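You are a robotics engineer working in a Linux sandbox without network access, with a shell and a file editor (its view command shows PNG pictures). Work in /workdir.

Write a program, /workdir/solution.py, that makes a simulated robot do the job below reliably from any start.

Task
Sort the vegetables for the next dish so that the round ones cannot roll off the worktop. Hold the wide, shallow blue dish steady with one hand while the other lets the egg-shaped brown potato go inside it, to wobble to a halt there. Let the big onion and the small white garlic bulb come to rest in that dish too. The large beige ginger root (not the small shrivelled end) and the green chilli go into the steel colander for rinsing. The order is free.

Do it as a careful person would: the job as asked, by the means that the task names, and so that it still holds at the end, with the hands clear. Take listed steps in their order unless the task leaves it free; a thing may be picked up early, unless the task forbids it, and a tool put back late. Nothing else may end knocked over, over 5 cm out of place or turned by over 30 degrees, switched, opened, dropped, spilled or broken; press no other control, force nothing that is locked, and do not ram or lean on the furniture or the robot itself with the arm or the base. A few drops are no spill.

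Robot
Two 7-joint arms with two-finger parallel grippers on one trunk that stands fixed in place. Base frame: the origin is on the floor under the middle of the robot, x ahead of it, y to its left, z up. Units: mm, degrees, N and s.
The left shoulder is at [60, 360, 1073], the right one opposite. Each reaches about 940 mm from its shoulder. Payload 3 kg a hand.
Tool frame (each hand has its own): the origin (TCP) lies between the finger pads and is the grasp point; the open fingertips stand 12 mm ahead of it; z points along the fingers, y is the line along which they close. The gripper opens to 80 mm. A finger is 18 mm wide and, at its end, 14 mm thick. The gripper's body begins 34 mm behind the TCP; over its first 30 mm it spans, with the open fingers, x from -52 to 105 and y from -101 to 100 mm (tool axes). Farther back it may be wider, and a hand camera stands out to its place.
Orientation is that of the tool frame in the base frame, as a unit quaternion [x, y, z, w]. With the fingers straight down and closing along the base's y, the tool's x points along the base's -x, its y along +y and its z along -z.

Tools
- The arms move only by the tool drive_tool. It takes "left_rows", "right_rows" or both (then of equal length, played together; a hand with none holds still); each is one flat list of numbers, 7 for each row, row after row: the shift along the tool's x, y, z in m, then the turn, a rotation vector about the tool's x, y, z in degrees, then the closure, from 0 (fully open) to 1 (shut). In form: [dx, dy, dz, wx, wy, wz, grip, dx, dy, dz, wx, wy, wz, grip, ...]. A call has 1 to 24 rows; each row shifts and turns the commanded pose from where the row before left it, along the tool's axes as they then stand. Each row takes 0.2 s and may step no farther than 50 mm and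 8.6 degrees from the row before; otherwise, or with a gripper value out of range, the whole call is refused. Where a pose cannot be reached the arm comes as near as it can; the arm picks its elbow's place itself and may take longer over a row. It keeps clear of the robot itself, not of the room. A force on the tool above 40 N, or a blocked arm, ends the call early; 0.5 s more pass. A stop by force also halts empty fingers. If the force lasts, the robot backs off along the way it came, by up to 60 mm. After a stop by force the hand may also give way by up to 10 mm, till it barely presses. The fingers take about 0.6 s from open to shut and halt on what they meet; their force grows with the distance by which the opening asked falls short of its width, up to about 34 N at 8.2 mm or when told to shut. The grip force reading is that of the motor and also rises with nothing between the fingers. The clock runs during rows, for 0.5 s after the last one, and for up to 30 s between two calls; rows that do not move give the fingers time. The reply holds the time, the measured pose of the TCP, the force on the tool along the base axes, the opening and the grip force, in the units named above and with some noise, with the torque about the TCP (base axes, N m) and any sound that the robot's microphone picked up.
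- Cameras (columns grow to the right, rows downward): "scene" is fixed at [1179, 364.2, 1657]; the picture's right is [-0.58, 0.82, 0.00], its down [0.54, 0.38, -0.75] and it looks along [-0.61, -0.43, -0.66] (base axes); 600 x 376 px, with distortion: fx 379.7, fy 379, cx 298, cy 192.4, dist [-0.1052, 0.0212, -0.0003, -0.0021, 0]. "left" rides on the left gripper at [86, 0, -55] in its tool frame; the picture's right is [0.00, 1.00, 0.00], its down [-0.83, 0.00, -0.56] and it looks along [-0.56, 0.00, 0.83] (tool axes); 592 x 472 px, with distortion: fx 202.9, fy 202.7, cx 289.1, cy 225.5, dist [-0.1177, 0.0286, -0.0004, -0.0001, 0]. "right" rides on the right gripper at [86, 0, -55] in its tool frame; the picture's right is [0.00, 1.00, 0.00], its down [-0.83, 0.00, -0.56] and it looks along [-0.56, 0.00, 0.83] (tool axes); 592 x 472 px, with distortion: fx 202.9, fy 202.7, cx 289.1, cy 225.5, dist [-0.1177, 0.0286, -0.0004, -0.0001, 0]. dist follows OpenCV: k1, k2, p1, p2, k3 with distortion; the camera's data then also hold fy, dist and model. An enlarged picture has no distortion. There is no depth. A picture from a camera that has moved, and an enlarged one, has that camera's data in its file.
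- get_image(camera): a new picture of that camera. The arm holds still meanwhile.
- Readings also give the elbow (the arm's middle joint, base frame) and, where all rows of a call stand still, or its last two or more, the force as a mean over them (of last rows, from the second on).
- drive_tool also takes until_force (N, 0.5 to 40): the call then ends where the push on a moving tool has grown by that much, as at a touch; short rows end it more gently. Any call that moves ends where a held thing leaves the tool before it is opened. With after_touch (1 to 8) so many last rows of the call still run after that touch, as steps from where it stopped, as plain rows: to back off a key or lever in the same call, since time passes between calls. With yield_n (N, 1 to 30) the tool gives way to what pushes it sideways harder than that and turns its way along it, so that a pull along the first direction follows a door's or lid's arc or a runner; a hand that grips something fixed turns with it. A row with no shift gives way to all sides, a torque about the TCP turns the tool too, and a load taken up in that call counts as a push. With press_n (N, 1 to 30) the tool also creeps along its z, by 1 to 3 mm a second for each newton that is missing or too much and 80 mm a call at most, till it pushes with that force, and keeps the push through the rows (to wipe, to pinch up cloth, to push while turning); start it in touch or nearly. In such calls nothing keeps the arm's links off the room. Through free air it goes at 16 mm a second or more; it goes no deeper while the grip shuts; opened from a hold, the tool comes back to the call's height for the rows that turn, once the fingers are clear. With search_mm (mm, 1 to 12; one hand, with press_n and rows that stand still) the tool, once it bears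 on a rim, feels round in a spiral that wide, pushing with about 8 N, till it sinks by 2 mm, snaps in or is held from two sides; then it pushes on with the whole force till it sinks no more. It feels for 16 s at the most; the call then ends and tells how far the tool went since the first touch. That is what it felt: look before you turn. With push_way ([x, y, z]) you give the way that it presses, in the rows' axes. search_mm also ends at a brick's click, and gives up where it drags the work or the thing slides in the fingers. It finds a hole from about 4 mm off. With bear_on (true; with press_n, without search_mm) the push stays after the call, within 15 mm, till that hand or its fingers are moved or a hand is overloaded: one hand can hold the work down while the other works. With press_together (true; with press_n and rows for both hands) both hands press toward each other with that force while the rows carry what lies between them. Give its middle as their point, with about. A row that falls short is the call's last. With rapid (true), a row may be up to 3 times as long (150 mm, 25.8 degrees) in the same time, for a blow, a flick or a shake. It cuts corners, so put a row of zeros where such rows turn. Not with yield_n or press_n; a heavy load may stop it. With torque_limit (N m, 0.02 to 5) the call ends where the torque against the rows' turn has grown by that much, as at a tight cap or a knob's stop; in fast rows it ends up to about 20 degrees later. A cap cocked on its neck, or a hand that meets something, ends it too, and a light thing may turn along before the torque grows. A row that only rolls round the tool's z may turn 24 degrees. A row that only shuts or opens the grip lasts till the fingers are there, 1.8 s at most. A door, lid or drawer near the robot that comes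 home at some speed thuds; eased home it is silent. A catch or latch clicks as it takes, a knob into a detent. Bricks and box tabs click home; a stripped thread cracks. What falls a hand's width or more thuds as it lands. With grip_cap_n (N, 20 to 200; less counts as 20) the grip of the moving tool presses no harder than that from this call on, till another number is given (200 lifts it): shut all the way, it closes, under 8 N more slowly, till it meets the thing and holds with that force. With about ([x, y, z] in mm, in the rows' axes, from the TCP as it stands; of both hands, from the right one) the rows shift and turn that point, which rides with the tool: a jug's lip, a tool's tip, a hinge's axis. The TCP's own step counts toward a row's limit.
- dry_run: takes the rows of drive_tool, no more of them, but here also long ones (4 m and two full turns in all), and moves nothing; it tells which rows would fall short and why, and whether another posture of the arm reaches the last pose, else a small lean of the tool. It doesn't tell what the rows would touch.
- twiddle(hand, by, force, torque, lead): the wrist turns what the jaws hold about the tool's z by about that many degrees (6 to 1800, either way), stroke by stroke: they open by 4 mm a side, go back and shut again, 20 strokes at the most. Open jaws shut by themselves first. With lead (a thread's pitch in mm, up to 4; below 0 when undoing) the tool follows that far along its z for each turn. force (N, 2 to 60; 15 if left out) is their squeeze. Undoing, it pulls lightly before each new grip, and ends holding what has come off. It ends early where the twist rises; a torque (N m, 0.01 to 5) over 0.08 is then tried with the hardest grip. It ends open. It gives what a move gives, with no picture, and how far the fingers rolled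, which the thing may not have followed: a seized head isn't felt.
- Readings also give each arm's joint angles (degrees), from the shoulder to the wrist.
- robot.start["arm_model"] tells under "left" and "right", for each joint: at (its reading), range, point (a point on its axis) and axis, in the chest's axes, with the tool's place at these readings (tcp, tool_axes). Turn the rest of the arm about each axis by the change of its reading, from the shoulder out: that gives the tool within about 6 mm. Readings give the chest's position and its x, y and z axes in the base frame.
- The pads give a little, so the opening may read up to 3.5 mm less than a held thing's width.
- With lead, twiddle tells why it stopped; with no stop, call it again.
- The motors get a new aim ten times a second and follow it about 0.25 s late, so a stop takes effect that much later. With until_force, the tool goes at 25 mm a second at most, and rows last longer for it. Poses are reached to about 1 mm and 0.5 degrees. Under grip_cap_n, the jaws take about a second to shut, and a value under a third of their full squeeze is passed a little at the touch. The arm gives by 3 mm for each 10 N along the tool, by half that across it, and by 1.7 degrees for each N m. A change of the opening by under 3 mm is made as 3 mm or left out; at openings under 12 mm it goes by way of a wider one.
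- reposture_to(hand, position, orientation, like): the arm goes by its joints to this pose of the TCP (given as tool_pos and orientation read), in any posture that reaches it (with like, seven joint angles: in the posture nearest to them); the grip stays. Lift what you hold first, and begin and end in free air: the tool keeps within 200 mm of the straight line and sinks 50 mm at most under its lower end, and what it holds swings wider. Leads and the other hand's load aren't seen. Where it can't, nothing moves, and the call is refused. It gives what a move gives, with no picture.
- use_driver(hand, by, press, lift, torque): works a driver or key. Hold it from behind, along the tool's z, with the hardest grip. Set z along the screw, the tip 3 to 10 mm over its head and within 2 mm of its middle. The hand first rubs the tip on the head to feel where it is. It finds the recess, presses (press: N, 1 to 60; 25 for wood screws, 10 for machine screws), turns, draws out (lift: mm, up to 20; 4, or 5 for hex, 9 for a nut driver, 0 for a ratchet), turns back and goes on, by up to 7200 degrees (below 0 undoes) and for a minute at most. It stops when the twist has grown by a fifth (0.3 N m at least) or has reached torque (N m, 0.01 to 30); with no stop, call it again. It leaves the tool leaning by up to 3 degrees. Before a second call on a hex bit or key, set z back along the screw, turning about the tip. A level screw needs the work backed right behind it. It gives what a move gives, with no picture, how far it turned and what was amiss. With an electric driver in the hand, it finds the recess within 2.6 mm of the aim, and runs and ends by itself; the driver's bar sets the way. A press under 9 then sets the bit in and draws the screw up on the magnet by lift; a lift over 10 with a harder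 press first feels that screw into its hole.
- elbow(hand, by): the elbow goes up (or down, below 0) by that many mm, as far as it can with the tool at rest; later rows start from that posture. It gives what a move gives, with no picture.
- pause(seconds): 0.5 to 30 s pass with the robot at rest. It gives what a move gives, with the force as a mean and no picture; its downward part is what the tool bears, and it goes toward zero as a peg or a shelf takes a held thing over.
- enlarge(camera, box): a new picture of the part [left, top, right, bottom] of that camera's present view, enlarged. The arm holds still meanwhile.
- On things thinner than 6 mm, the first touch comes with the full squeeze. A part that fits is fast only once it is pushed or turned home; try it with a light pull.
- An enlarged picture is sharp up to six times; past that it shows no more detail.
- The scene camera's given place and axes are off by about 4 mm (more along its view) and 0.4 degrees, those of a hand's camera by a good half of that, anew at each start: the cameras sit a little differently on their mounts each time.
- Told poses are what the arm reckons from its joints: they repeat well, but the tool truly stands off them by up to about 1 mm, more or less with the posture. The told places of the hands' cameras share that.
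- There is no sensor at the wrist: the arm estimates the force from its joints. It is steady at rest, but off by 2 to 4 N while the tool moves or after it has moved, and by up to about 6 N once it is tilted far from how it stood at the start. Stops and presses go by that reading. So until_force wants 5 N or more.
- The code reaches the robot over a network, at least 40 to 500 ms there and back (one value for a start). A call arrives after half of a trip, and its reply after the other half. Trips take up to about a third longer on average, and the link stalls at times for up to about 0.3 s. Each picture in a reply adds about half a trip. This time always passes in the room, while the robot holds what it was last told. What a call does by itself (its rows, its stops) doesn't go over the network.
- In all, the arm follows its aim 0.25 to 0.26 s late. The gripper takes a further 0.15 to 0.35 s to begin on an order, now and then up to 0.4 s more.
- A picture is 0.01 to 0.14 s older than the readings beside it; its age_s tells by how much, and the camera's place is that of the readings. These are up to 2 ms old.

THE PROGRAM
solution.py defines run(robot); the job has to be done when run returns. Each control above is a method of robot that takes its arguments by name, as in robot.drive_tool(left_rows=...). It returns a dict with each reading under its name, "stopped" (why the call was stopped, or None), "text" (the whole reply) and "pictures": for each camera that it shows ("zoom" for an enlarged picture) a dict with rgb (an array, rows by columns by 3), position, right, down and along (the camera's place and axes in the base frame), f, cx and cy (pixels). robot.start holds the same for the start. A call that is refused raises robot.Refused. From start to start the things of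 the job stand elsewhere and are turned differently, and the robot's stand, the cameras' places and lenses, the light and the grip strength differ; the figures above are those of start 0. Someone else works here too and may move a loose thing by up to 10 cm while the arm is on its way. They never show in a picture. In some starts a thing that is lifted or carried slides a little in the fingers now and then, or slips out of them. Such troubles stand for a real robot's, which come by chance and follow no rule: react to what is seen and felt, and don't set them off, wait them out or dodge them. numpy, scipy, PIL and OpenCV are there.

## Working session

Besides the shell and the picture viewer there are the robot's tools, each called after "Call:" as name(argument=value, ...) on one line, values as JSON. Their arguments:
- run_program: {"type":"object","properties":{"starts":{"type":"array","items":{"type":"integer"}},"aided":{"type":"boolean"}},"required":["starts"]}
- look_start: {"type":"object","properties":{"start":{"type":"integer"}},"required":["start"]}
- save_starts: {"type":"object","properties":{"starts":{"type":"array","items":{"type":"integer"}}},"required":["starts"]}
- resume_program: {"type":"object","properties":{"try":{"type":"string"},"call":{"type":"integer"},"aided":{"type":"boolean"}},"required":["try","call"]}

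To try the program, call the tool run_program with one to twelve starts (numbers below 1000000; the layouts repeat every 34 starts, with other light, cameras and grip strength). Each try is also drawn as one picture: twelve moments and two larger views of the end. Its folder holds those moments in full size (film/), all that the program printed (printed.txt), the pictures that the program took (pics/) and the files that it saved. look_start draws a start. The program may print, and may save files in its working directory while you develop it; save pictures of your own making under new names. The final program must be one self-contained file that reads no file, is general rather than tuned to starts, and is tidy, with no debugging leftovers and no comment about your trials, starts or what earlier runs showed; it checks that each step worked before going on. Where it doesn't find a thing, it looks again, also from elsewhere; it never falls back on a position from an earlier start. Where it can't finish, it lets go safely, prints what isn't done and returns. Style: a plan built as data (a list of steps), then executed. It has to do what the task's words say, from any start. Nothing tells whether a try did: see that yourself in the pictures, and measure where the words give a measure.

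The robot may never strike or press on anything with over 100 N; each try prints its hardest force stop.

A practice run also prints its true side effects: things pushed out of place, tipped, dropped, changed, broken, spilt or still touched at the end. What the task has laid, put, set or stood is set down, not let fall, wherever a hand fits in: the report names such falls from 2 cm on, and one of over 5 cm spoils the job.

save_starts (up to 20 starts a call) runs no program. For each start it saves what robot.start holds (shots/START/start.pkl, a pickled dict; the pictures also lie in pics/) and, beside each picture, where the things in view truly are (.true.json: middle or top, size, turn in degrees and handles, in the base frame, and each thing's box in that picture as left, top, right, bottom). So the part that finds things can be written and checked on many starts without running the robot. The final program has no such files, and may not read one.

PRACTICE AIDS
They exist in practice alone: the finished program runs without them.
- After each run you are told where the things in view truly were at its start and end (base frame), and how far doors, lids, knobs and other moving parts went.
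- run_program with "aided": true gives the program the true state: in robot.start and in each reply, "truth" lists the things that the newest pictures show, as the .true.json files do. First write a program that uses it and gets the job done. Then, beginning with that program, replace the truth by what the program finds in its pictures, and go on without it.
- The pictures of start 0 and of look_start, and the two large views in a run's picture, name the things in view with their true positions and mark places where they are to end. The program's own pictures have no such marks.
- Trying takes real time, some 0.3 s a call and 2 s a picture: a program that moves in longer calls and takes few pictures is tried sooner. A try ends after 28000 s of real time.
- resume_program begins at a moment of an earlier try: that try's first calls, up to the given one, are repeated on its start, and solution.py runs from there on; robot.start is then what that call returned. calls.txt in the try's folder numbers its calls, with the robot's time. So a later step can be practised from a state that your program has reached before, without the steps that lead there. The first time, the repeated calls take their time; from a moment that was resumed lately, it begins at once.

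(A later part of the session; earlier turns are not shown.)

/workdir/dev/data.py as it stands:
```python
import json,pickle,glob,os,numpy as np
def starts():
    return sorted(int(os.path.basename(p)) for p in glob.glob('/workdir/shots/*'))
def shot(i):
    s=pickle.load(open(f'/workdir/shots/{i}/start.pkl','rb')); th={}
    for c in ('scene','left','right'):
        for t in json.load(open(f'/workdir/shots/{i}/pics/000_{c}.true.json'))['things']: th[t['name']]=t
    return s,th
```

```bash
cd /workdir && cat runs/008_start{117,104}/printed.txt | cut -c1-220; python3 - <<'EOF'
import sys; sys.path.insert(0,'dev')
from data import *
np.set_printoptions(precision=0,suppress=True)
for s in range(20):
    s0,th=shot(s); g=lambda n: np.array(th[n]['centre'][:2])
    print(s,'dish',g('serving dish'),'col',g('colander'),'pot',g('potato'),th['potato']['yaw'],'oni',g('onion'),'gar',g('garlic bulb'),'gin',g('ginger root'),'chi',g('chilli'),th['chilli']['yaw'])
print(s0['arm_model']['left'])
EOF
```

```text
0 dish [640. -50.] col [ 630. -480.] pot [732. 308.] -3.0 oni [568. 232.] gar [633. 110.] gin [ 710. -256.] chi [ 560. -240.] -90.0
1 dish [ 690. -100.] col [ 680. -530.] pot [650. 357.] -48.0 oni [784. 378.] gar [688. 150.] gin [ 780. -328.] chi [ 649. -305.] -127.0
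2 dish [690.   0.] col [ 680. -430.] pot [604. 435.] 94.0 oni [773. 306.] gar [589. 186.] gin [ 740. -200.] chi [ 620. -220.] 146.0
3 dish [640. -50.] col [ 630. -480.] pot [606. 363.] 150.0 oni [741. 265.] gar [753. 132.] gin [ 717. -231.] chi [ 619. -244.] -87.0
4 dish [691. -86.] col [ 697. -596.] pot [678. 113.] -73.0 oni [704. 344.] gar [823. 186.] gin [ 818. -310.] chi [ 665. -266.] 1.0
5 dish [632. -45.] col [ 680. -480.] pot [650. 251.] 6.0 oni [693. 393.] gar [792. 310.] gin [ 716. -222.] chi [ 581. -239.] -81.0
6 dish [ 690. -100.] col [ 680. -530.] pot [731. 302.] -32.0 oni [721. 155.] gar [592.  66.] gin [ 763. -320.] chi [ 625. -298.] -21.0
7 dish [740. -50.] col [ 730. -480.] pot [648. 157.] -45.0 oni [817. 336.] gar [686. 291.] gin [ 821. -237.] chi [ 705. -243.] 49.0
8 dish [667. -12.] col [ 680. -430.] pot [714. 468.] 166.0 oni [596. 256.] gar [792. 173.] gin [ 783. -204.] chi [ 629. -168.] -8.0
9 dish [740. -50.] col [ 730. -480.] pot [663. 297.] 52.0 oni [816. 377.] gar [723. 164.] gin [ 764. -260.] chi [ 660. -240.] -90.0
10 dish [ 640. -100.] col [ 630. -530.] pot [558. 180.] -50.0 oni [688. 191.] gar [695.  71.] gin [ 735. -290.] chi [ 547. -336.] 178.0
11 dish [690. -50.] col [ 656. -601.] pot [688. 445.] 66.0 oni [602. 244.] gar [805. 145.] gin [ 719. -373.] chi [ 634. -227.] -146.0
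12 dish [690. -50.] col [ 680. -480.] pot [632. 261.] -53.0 oni [755. 329.] gar [593. 110.] gin [ 713. -262.] chi [ 591. -252.] -120.0
13 dish [715. -16.] col [ 698. -514.] pot [669. 430.] -131.0 oni [781. 188.] gar [727. 312.] gin [ 813. -246.] chi [ 685. -254.] 130.0
14 dish [640. -50.] col [ 630. -480.] pot [652. 339.] -74.0 oni [695. 225.] gar [576. 213.] gin [ 701. -263.] chi [ 590. -247.] 119.0
15 dish [690.   0.] col [ 680. -430.] pot [762. 372.] 87.0 oni [743. 498.] gar [641. 260.] gin [ 744. -189.] chi [ 599. -238.] 167.0
16 dish [640. -50.] col [ 630. -480.] pot [558. 331.] -89.0 oni [664. 385.] gar [661. 239.] gin [ 701. -242.] chi [ 618. -240.] -103.0
17 dish [640. -50.] col [ 630. -480.] pot [560. 154.] 165.0 oni [724. 202.] gar [640. 344.] gin [ 679. -258.] chi [ 560. -240.] -90.0
18 dish [680. -25.] col [ 680. -480.] pot [609. 413.] -81.0 oni [628. 237.] gar [793. 312.] gin [ 763. -260.] chi [ 639. -249.] -70.0
19 dish [640. -50.] col [ 608. -529.] pot [576. 242.] -107.0 oni [685. 321.] gar [599. 141.] gin [ 672. -256.] chi [ 543. -258.] 61.0
{'at': [8.44, -15.43, 9.38, 99.6, 2.53, 95.67, 17.72], 'range': [[-164.0, 164.0], [-99.0, 99.0], [-164.0, 164.0], [6.0, 174.0], [-164.0, 164.0], [-33.0, 179.0], [-209.0, 119.0]], 'point': [[60.0, 360.0, 0.0], [60.0, 360.0, 0.0], [-23.1, 372.3, 304.6], [52.5, 347.5, 326.3], [407.7, 230.1, 445.9], [407.7, 230.1, 445.9], [491.4, 203.3, 338.9]], 'axis': [[0.0, 0.0, -1.0], [0.1468, 0.9892, 0.0], [0.2631, -0.0391, -0.964], [0.3003, 0.9529, 0.0434], [-0.9479, 0.3032, -0.0981], [0.3047, 0.9525, -0.0005], [0.0008, 0.0003, 1.0]], 'slides': [False, False, False, False, False, False, False], 'tcp': [491.3, 203.3, 238.9], 'tool_axes': [[-1.0, 0.0003, 0.0008], [0.0003, 1.0, -0.0003], [-0.0008, -0.0003, -1.0]]}
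```

```bash
cd /workdir && cut -c1-250 runs/004_start0/printed.txt | head -60; cut -c1-250 runs/003_start16/printed.txt | head -30
```

```text
left -> [ 560  330 1200] at [ 560.4  330.8 1199.5] F [-1.1, 1.3, 2.3] M [-0.11, -0.17, 0.09] w 80.0 0.0 stop None t 1.6 j [8.6, -11.0, -4.8, 112.0, -0.8, 79.1, 4.0]
right -> [ 571.4 -118.6 1100. ] at [ 570.3 -117.9 1100.6] F [-0.2, 1.4, -0.6] M [-0.13, -0.08, -0.07] w 80.0 0.1 stop None t 3.7 j [9.7, 1.9, 15.8, 111.9, -0.6, 66.3, 70.7]
right jaw 0.25 w 60.1 0.0 F [-0.7, 1.3, -0.9] M [-0.09, -0.01, 0.07] None 5.0
right -> [ 572.1 -117.9  996. ] at [ 571.7 -117.5  996.5] F [0.9, -0.1, 0.7] M [0.07, -0.04, 0.02] w 60.1 0.0 stop None t 6.3 j [10.3, 8.2, 15.5, 120.1, -2.8, 52.0, 72.4]
right -> [ 572.1 -117.9  946. ] at [ 572.4 -117.8  945.9] F [0.6, -0.5, -0.1] M [0.05, 0.01, -0.01] w 60.1 0.1 stop None t 9.0 j [10.7, 12.7, 14.9, 122.4, -4.6, 45.4, 73.5]
right -> [ 572.1 -117.9  946. ] at [ 572.5 -117.9  946. ] F [0.6, -0.5, -0.3] M [0.03, 0.02, -0.01] w 60.1 0.1 stop None t 9.8 j [10.7, 12.7, 14.9, 122.4, -4.6, 45.4, 73.5]
right jaw 1 w 37.6 18.1 F [0.7, -1.1, 3.2] M [0.37, -0.24, -0.25] None 11.9
right jaw 1 w 37.4 18.1 F [0.7, -1.3, 3.2] M [0.38, -0.22, -0.2] None 13.4
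   dish ([639.0, -51.0, 922.0], 0, -89.0, [900.0, 945.0])
right jaw 0.25 w 59.5 0.1 F [-0.5, -0.3, -0.1] M [-0.01, 0.01, -0.01] None 15.4
right -> [ 572.1 -117.9  996. ] at [ 572.6 -117.5  995.4] F [-0.5, 0.6, -1.0] M [-0.05, -0.06, 0.02] w 59.5 0.2 stop None t 16.5 j [10.6, 8.3, 15.2, 120.1, -3.1, 51.9, 72.8]
   dish ([639.0, -51.0, 922.0], 0, -89.0, [900.0, 945.0])
right jaw 0.25 w 59.5 0.0 F [-0.1, 0.9, -0.6] M [-0.06, -0.03, -0.08] None 17.8
right -> [ 571.4 -118.6  995. ] at [ 571.2 -118.4  994.6] F [1.7, -0.3, 0.3] M [-0.09, 0.02, 0.06] w 59.5 0.1 stop None t 19.1 j [8.8, 2.9, 16.0, 131.8, 8.3, 31.3, 63.2]
right -> [ 571.4 -118.6  945. ] at [ 571.  -118.7  945. ] F [0.0, 0.1, 0.7] M [-0.07, -0.16, 0.15] w 59.5 0.0 stop None t 21.7 j [9.1, 8.5, 15.7, 133.4, 7.1, 24.5, 62.9]
right -> [ 571.4 -118.6  945. ] at [ 571.  -118.7  945.1] F [-0.4, 0.5, 0.6] M [-0.12, -0.17, 0.05] w 59.5 0.1 stop None t 22.6 j [9.1, 8.6, 15.7, 133.0, 7.5, 25.3, 63.2]
right jaw 1 w 32.1 17.4 F [-0.2, -1.5, 1.8] M [0.44, -0.41, -0.21] None 24.5
right jaw 1 w 32.0 17.3 F [0.3, -1.7, 2.0] M [0.42, -0.46, -0.25] None 26.0
   dish ([640.0, -50.0, 923.0], 0, -88.0, [899.0, 947.0])
right jaw 0.25 w 60.1 0.1 F [-2.0, -0.2, 0.2] M [-0.01, -0.19, 0.15] None 27.9
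right -> [ 571.4 -118.6  995. ] at [ 571.8 -118.6  995. ] F [-0.4, -0.9, -1.2] M [0.04, -0.12, -0.05] w 60.1 0.0 stop None t 29.0 j [8.8, 3.0, 15.8, 131.4, 8.6, 31.9, 63.0]
   dish ([640.0, -51.0, 922.0], 0, -88.0, [900.0, 945.0])
right jaw 0.25 w 60.1 0.0 F [-0.3, -0.7, -0.8] M [0.03, -0.1, -0.05] None 30.2
right -> [ 570.7 -119.3  994. ] at [ 570.7 -119.8  993.7] F [-0.8, 0.7, 1.2] M [-0.19, -0.16, -0.08] w 60.1 0.1 stop None t 31.3 j [8.5, 1.5, 17.2, 137.3, 23.1, 19.1, 49.8]
right -> [ 570.7 -119.3  944. ] at [ 570.6 -119.8  943.9] F [-0.9, 0.2, 0.6] M [-0.02, -0.22, 0.13] w 60.1 0.0 stop None t 34.0 j [8.4, 7.9, 18.4, 138.2, 26.9, 12.0, 46.0]
right -> [ 570.7 -119.3  944. ] at [ 570.7 -118.3  944.3] F [-0.3, 0.3, 0.8] M [-0.14, -0.12, 0.11] w 60.1 0.0 stop None t 34.9 j [8.6, 7.9, 18.3, 138.1, 26.6, 12.0, 46.4]
right jaw 1 w 23.8 18.8 F [2.0, 1.4, 2.7] M [0.26, -0.45, -0.19] None 37.2
right jaw 1 w 23.8 17.7 F [2.0, 1.7, 3.0] M [0.3, -0.47, -0.19] None 38.7
   dish ([638.0, -51.0, 923.0], 0, -88.0, [900.0, 946.0])
left -> [ 710.7   20.7 1040. ] at [ 710.4   20.4 1039.1] F [-0.7, 1.9, 0.7] M [-0.1, -0.1, 0.1] w 80.0 0.0 stop None t 42.4 j [24.9, 36.6, 3.8, 70.3, -2.3, 73.2, 73.7]
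60 0 every row is in reach
left -> [ 710.7   20.7 1040. ] at [ 710.8   20.  1040.5] F [-1.1, 0.8, 2.3] M [-0.04, -0.17, 0.08] w 80.0 0.1 stop None t 43.9 j [18.9, 42.1, 8.2, 60.9, 8.6, 82.6, 68.7]
60 15 every row is in reach
left -> [ 6.895e+02 -5.000e-01  1.040e+03] at [ 689.8   -0.  1040.7] F [0.6, 0.9, 1.4] M [0.01, 0.11, 0.07] w 80.0 0.0 stop None t 45.8 j [26.7, 34.3, 4.2, 73.7, -2.3, 71.8, 75.9]
30 0 every row is in reach
left -> [ 6.895e+02 -5.000e-01  1.040e+03] at [ 689.1   -1.1 1040.1] F [-1.2, 0.7, 2.4] M [0.03, -0.19, 0.09] w 80.0 0.0 stop None t 47.1 j [20.7, 39.1, 8.4, 66.1, 9.1, 80.0, 70.3]
30 15 every row is in reach
left -> [ 668.3  -21.7 1040. ] at [ 669.8  -19.8 1039.6] F [1.4, 1.5, 3.1] M [-0.04, 0.15, 0.11] w 80.0 0.0 stop None t 48.4 j [28.6, 32.9, 4.4, 76.2, -2.2, 71.0, 78.3]
0 0 every row is in reach
left -> [ 668.3  -21.7 1040. ] at [ 667.2  -24.  1040.2] F [-0.1, -0.8, 1.9] M [0.1, -0.04, 0.02] w 80.0 0.1 stop None t 49.6 j [22.7, 36.5, 8.7, 70.6, 9.4, 77.4, 72.4]
0 15 every row is in reach
left -> [ 560  330 1200] at [ 560.3  331.9 1198.7] F [-0.8, 0.3, 1.4] M [-0.03, -0.16, 0.14] w 80.0 0.0 stop None t 52.7 j [4.8, -11.1, -1.5, 112.2, 0.0, 78.9, 3.2]
right jaw 0.25 w 59.5 0.1 F [-0.5, 1.0, 1.0] M [-0.33, -0.17, -0.03] None 54.0
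right -> [ 570.7 -119.3  994. ] at [ 570.7 -120.   994. ] F [0.4, 0.7, -0.6] M [-0.12, -0.1, -0.05] w 59.5 0.2 stop None t 55.1 j [8.5, 1.4, 17.3, 137.4, 24.6, 18.9, 48.9]
   dish ([636.0, -52.0, 922.0], 0, -88.0, [900.0, 945.0])
right jaw 0.5 w 40.2 0.1 F [0.6, 0.9, -0.6] M [-0.12, -0.11, -0.05] None 56.9
right -> [ 562.2 -127.8  994. ] at [ 563.1 -127.4  993.7] F [-0.2, 0.7, 2.1] M [-0.29, 0.05, -0.04] w 40.2 0.0 stop None t 58.0 j [9.3, 0.2, 19.6, 140.0, 58.5, 11.1, 18.5]
right -> [ 562.2 -127.8  944. ] at [ 561.8 -127.9  944.4] F [-0.3, -0.5, 2.7] M [-0.13, -0.14, 0.01] w 40.2 0.1 stop None t 60.7 j [9.1, 7.5, 21.8, 137.4, 74.9, 6.1, 2.1]
right -> [ 562.2 -127.8  944. ] at [ 562.2 -128.6  943.6] F [0.1, -0.4, 1.7] M [-0.07, -0.13, -0.04] w 40.2 0.0 stop None t 61.6 j [9.2, 7.7, 21.8, 137.4, 74.9, 5.5, 1.9]
right jaw 1 w 17.3 18.1 F [2.3, 1.9, 7.9] M [0.12, -0.37, -0.36] None 63.6
right jaw 1 w 17.2 18.1 F [2.1, 1.6, 8.0] M [0.11, -0.39, -0.37] None 65.1
   dish ([636.0, -52.0, 923.0], 0, -88.0, [900.0, 945.0])
right jaw 0.5 w 39.6 0.0 F [-0.9, -0.6, 1.3] M [-0.16, -0.04, -0.15] None 67.6
right -> [ 562.2 -127.8  994. ] at [ 561.6 -127.3  990.3] F [0.4, -0.3, -0.2] M [-0.11, -0.05, -0.05] w 39.6 0.1 stop None t 68.7 j [10.1, 0.4, 19.0, 140.5, 55.3, 10.4, 21.8]
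   dish ([636.0, -53.0, 922.0], 0, -87.0, [900.0, 945.0])
right jaw 1 w 0.0 12.7 F [0.1, 0.1, -0.1] M [-0.16, -0.06, -0.1] None 71.3
right -> [ 600 -250 1100] at [ 599.9 -250.9 1100.9] F [-1.0, 1.0, -1.0] M [-0.09, -0.14, -0.09] w 0.0 12.3 stop None t 73.8 j [0.6, -0.6, 10.8, 114.8, -0.1, 66.0, 11.2]
right -> [ 630. -480. 1060.] at [ 629.6 -479.4 1059.9] F [-0.5, 0.7, -0.6] M [-0.08, -0.04, 0.02] w 0.0 12.1 stop None t 75.7 j [-11.0, 6.5, -0.9, 112.0, 0.2, 61.7, -11.9]
right -> [ 630. -480.  985.] at [ 629.7 -479.2  984.5] F [0.8, 2.2, -0.1] M [-0.13, -0.02, 0.03] w 0.0 12.0 stop None t 76.8 j [-10.9, 11.1, -1.0, 117.7, 0.2, 50.7, -11.8]
right -> [ 630. -480.  925.] at [ 630.8 -479.2  939.5] F [-0.5, 1.2, -0.8] M [-0.08, 0.13, 0.07] w 0.0 12.4 stop stopped in row 17 (right hand): the force on the tool changed by as much as was asked; the commanded pose now lies on the row's line, as 
right -> [ 440 -300 1100] at [ 440.1 -299.2 1100.1] F [-1.2, 0.3, 3.7] M [0.04, 0.29, 0.04] w 80.0 0.1 stop None t 2.1 j [5.9, -48.6, 0.5, 173.7, -23.2, 10.6, 27.3]
right -> [ 440 -480 1000] at [ 438.7 -481.8  999. ] F [-1.5, 1.1, 2.4] M [0.04, 0.2, -0.05] w 80.0 0.0 stop None t 4.0 j [-4.5, -18.9, -38.6, 169.2, -67.3, -20.2, 26.6]
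right -> [440 -50 985] at [ 439.7 -395.4  997.1] F [-1.1, -0.1, 2.3] M [0.17, -0.03, -0.09] w 80.0 0.0 stop None t 5.7 j [-46.9, -23.9, 20.6, 174.1, -60.9, -29.4, 43.0]
right -> [ 470 -250  985] at [ 440.  -395.5  997.1] F [-1.4, -0.1, 1.7] M [0.16, -0.1, -0.11] w 80.0 0.0 stop None t 6.8 j [-46.8, -23.8, 20.5, 174.0, -60.8, -29.3, 42.9]
right -> [ 600 -250 1150] at [ 480.8 -359.  1034.6] F [-2.2, -0.4, 0.6] M [-0.04, -0.19, 0.05] w 80.0 0.0 stop None t 8.8 j [-68.3, -24.9, 49.7, 142.9, -121.5, -32.8, 119.0]
right -> [ 720 -250 1100] at [ 481.7 -359.4 1034.6] F [-2.1, -0.9, 2.0] M [-0.01, -0.09, 0.12] w 80.0 0.0 stop None t 9.6 j [-68.5, -24.8, 49.9, 142.7, -121.6, -32.7, 119.1]
right -> [ 650  -50 1100] at [ 482.9 -357.3 1033.6] F [-2.0, -1.1, 1.9] M [0.11, -0.17, -0.08] w 80.0 0.0 stop None t 10.7 j [-68.7, -24.7, 50.5, 142.6, -121.5, -32.4, 119.4]
right -> [ 650 -300 1200] at [ 484.2 -356.8 1033.7] F [-1.9, -1.1, 1.9] M [0.11, -0.2, -0.07] w 80.0 0.0 stop None t 11.7 j [-68.6, -24.3, 50.5, 142.4, -121.6, -32.4, 119.0]
right -> [ 650 -480 1200] at [ 484.6 -358.4 1033. ] F [-0.9, -0.5, 1.5] M [0.04, 0.12, -0.09] w 80.0 0.0 stop None t 12.5 j [-68.8, -23.9, 50.5, 142.3, -121.7, -32.2, 118.8]
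left -> [ 440  300 1100] at [ 440.   299.6 1099.7] F [0.9, -0.2, -1.5] M [0.05, 0.1, -0.04] w 80.0 0.1 stop None t 14.9 j [5.6, -48.6, 1.0, 173.7, -22.2, 10.8, 27.1]
left -> [440 280 985] at [ 439.9  305.1 1093.1] F [-0.4, 1.6, 0.3] M [-0.26, -0.13, -0.17] w 80.0 0.0 stop stopped in row 1 (left hand): the arm was blocked (forearm on something outside); the commanded pose is now the measured one t 20.1 j [23.7, -4
```

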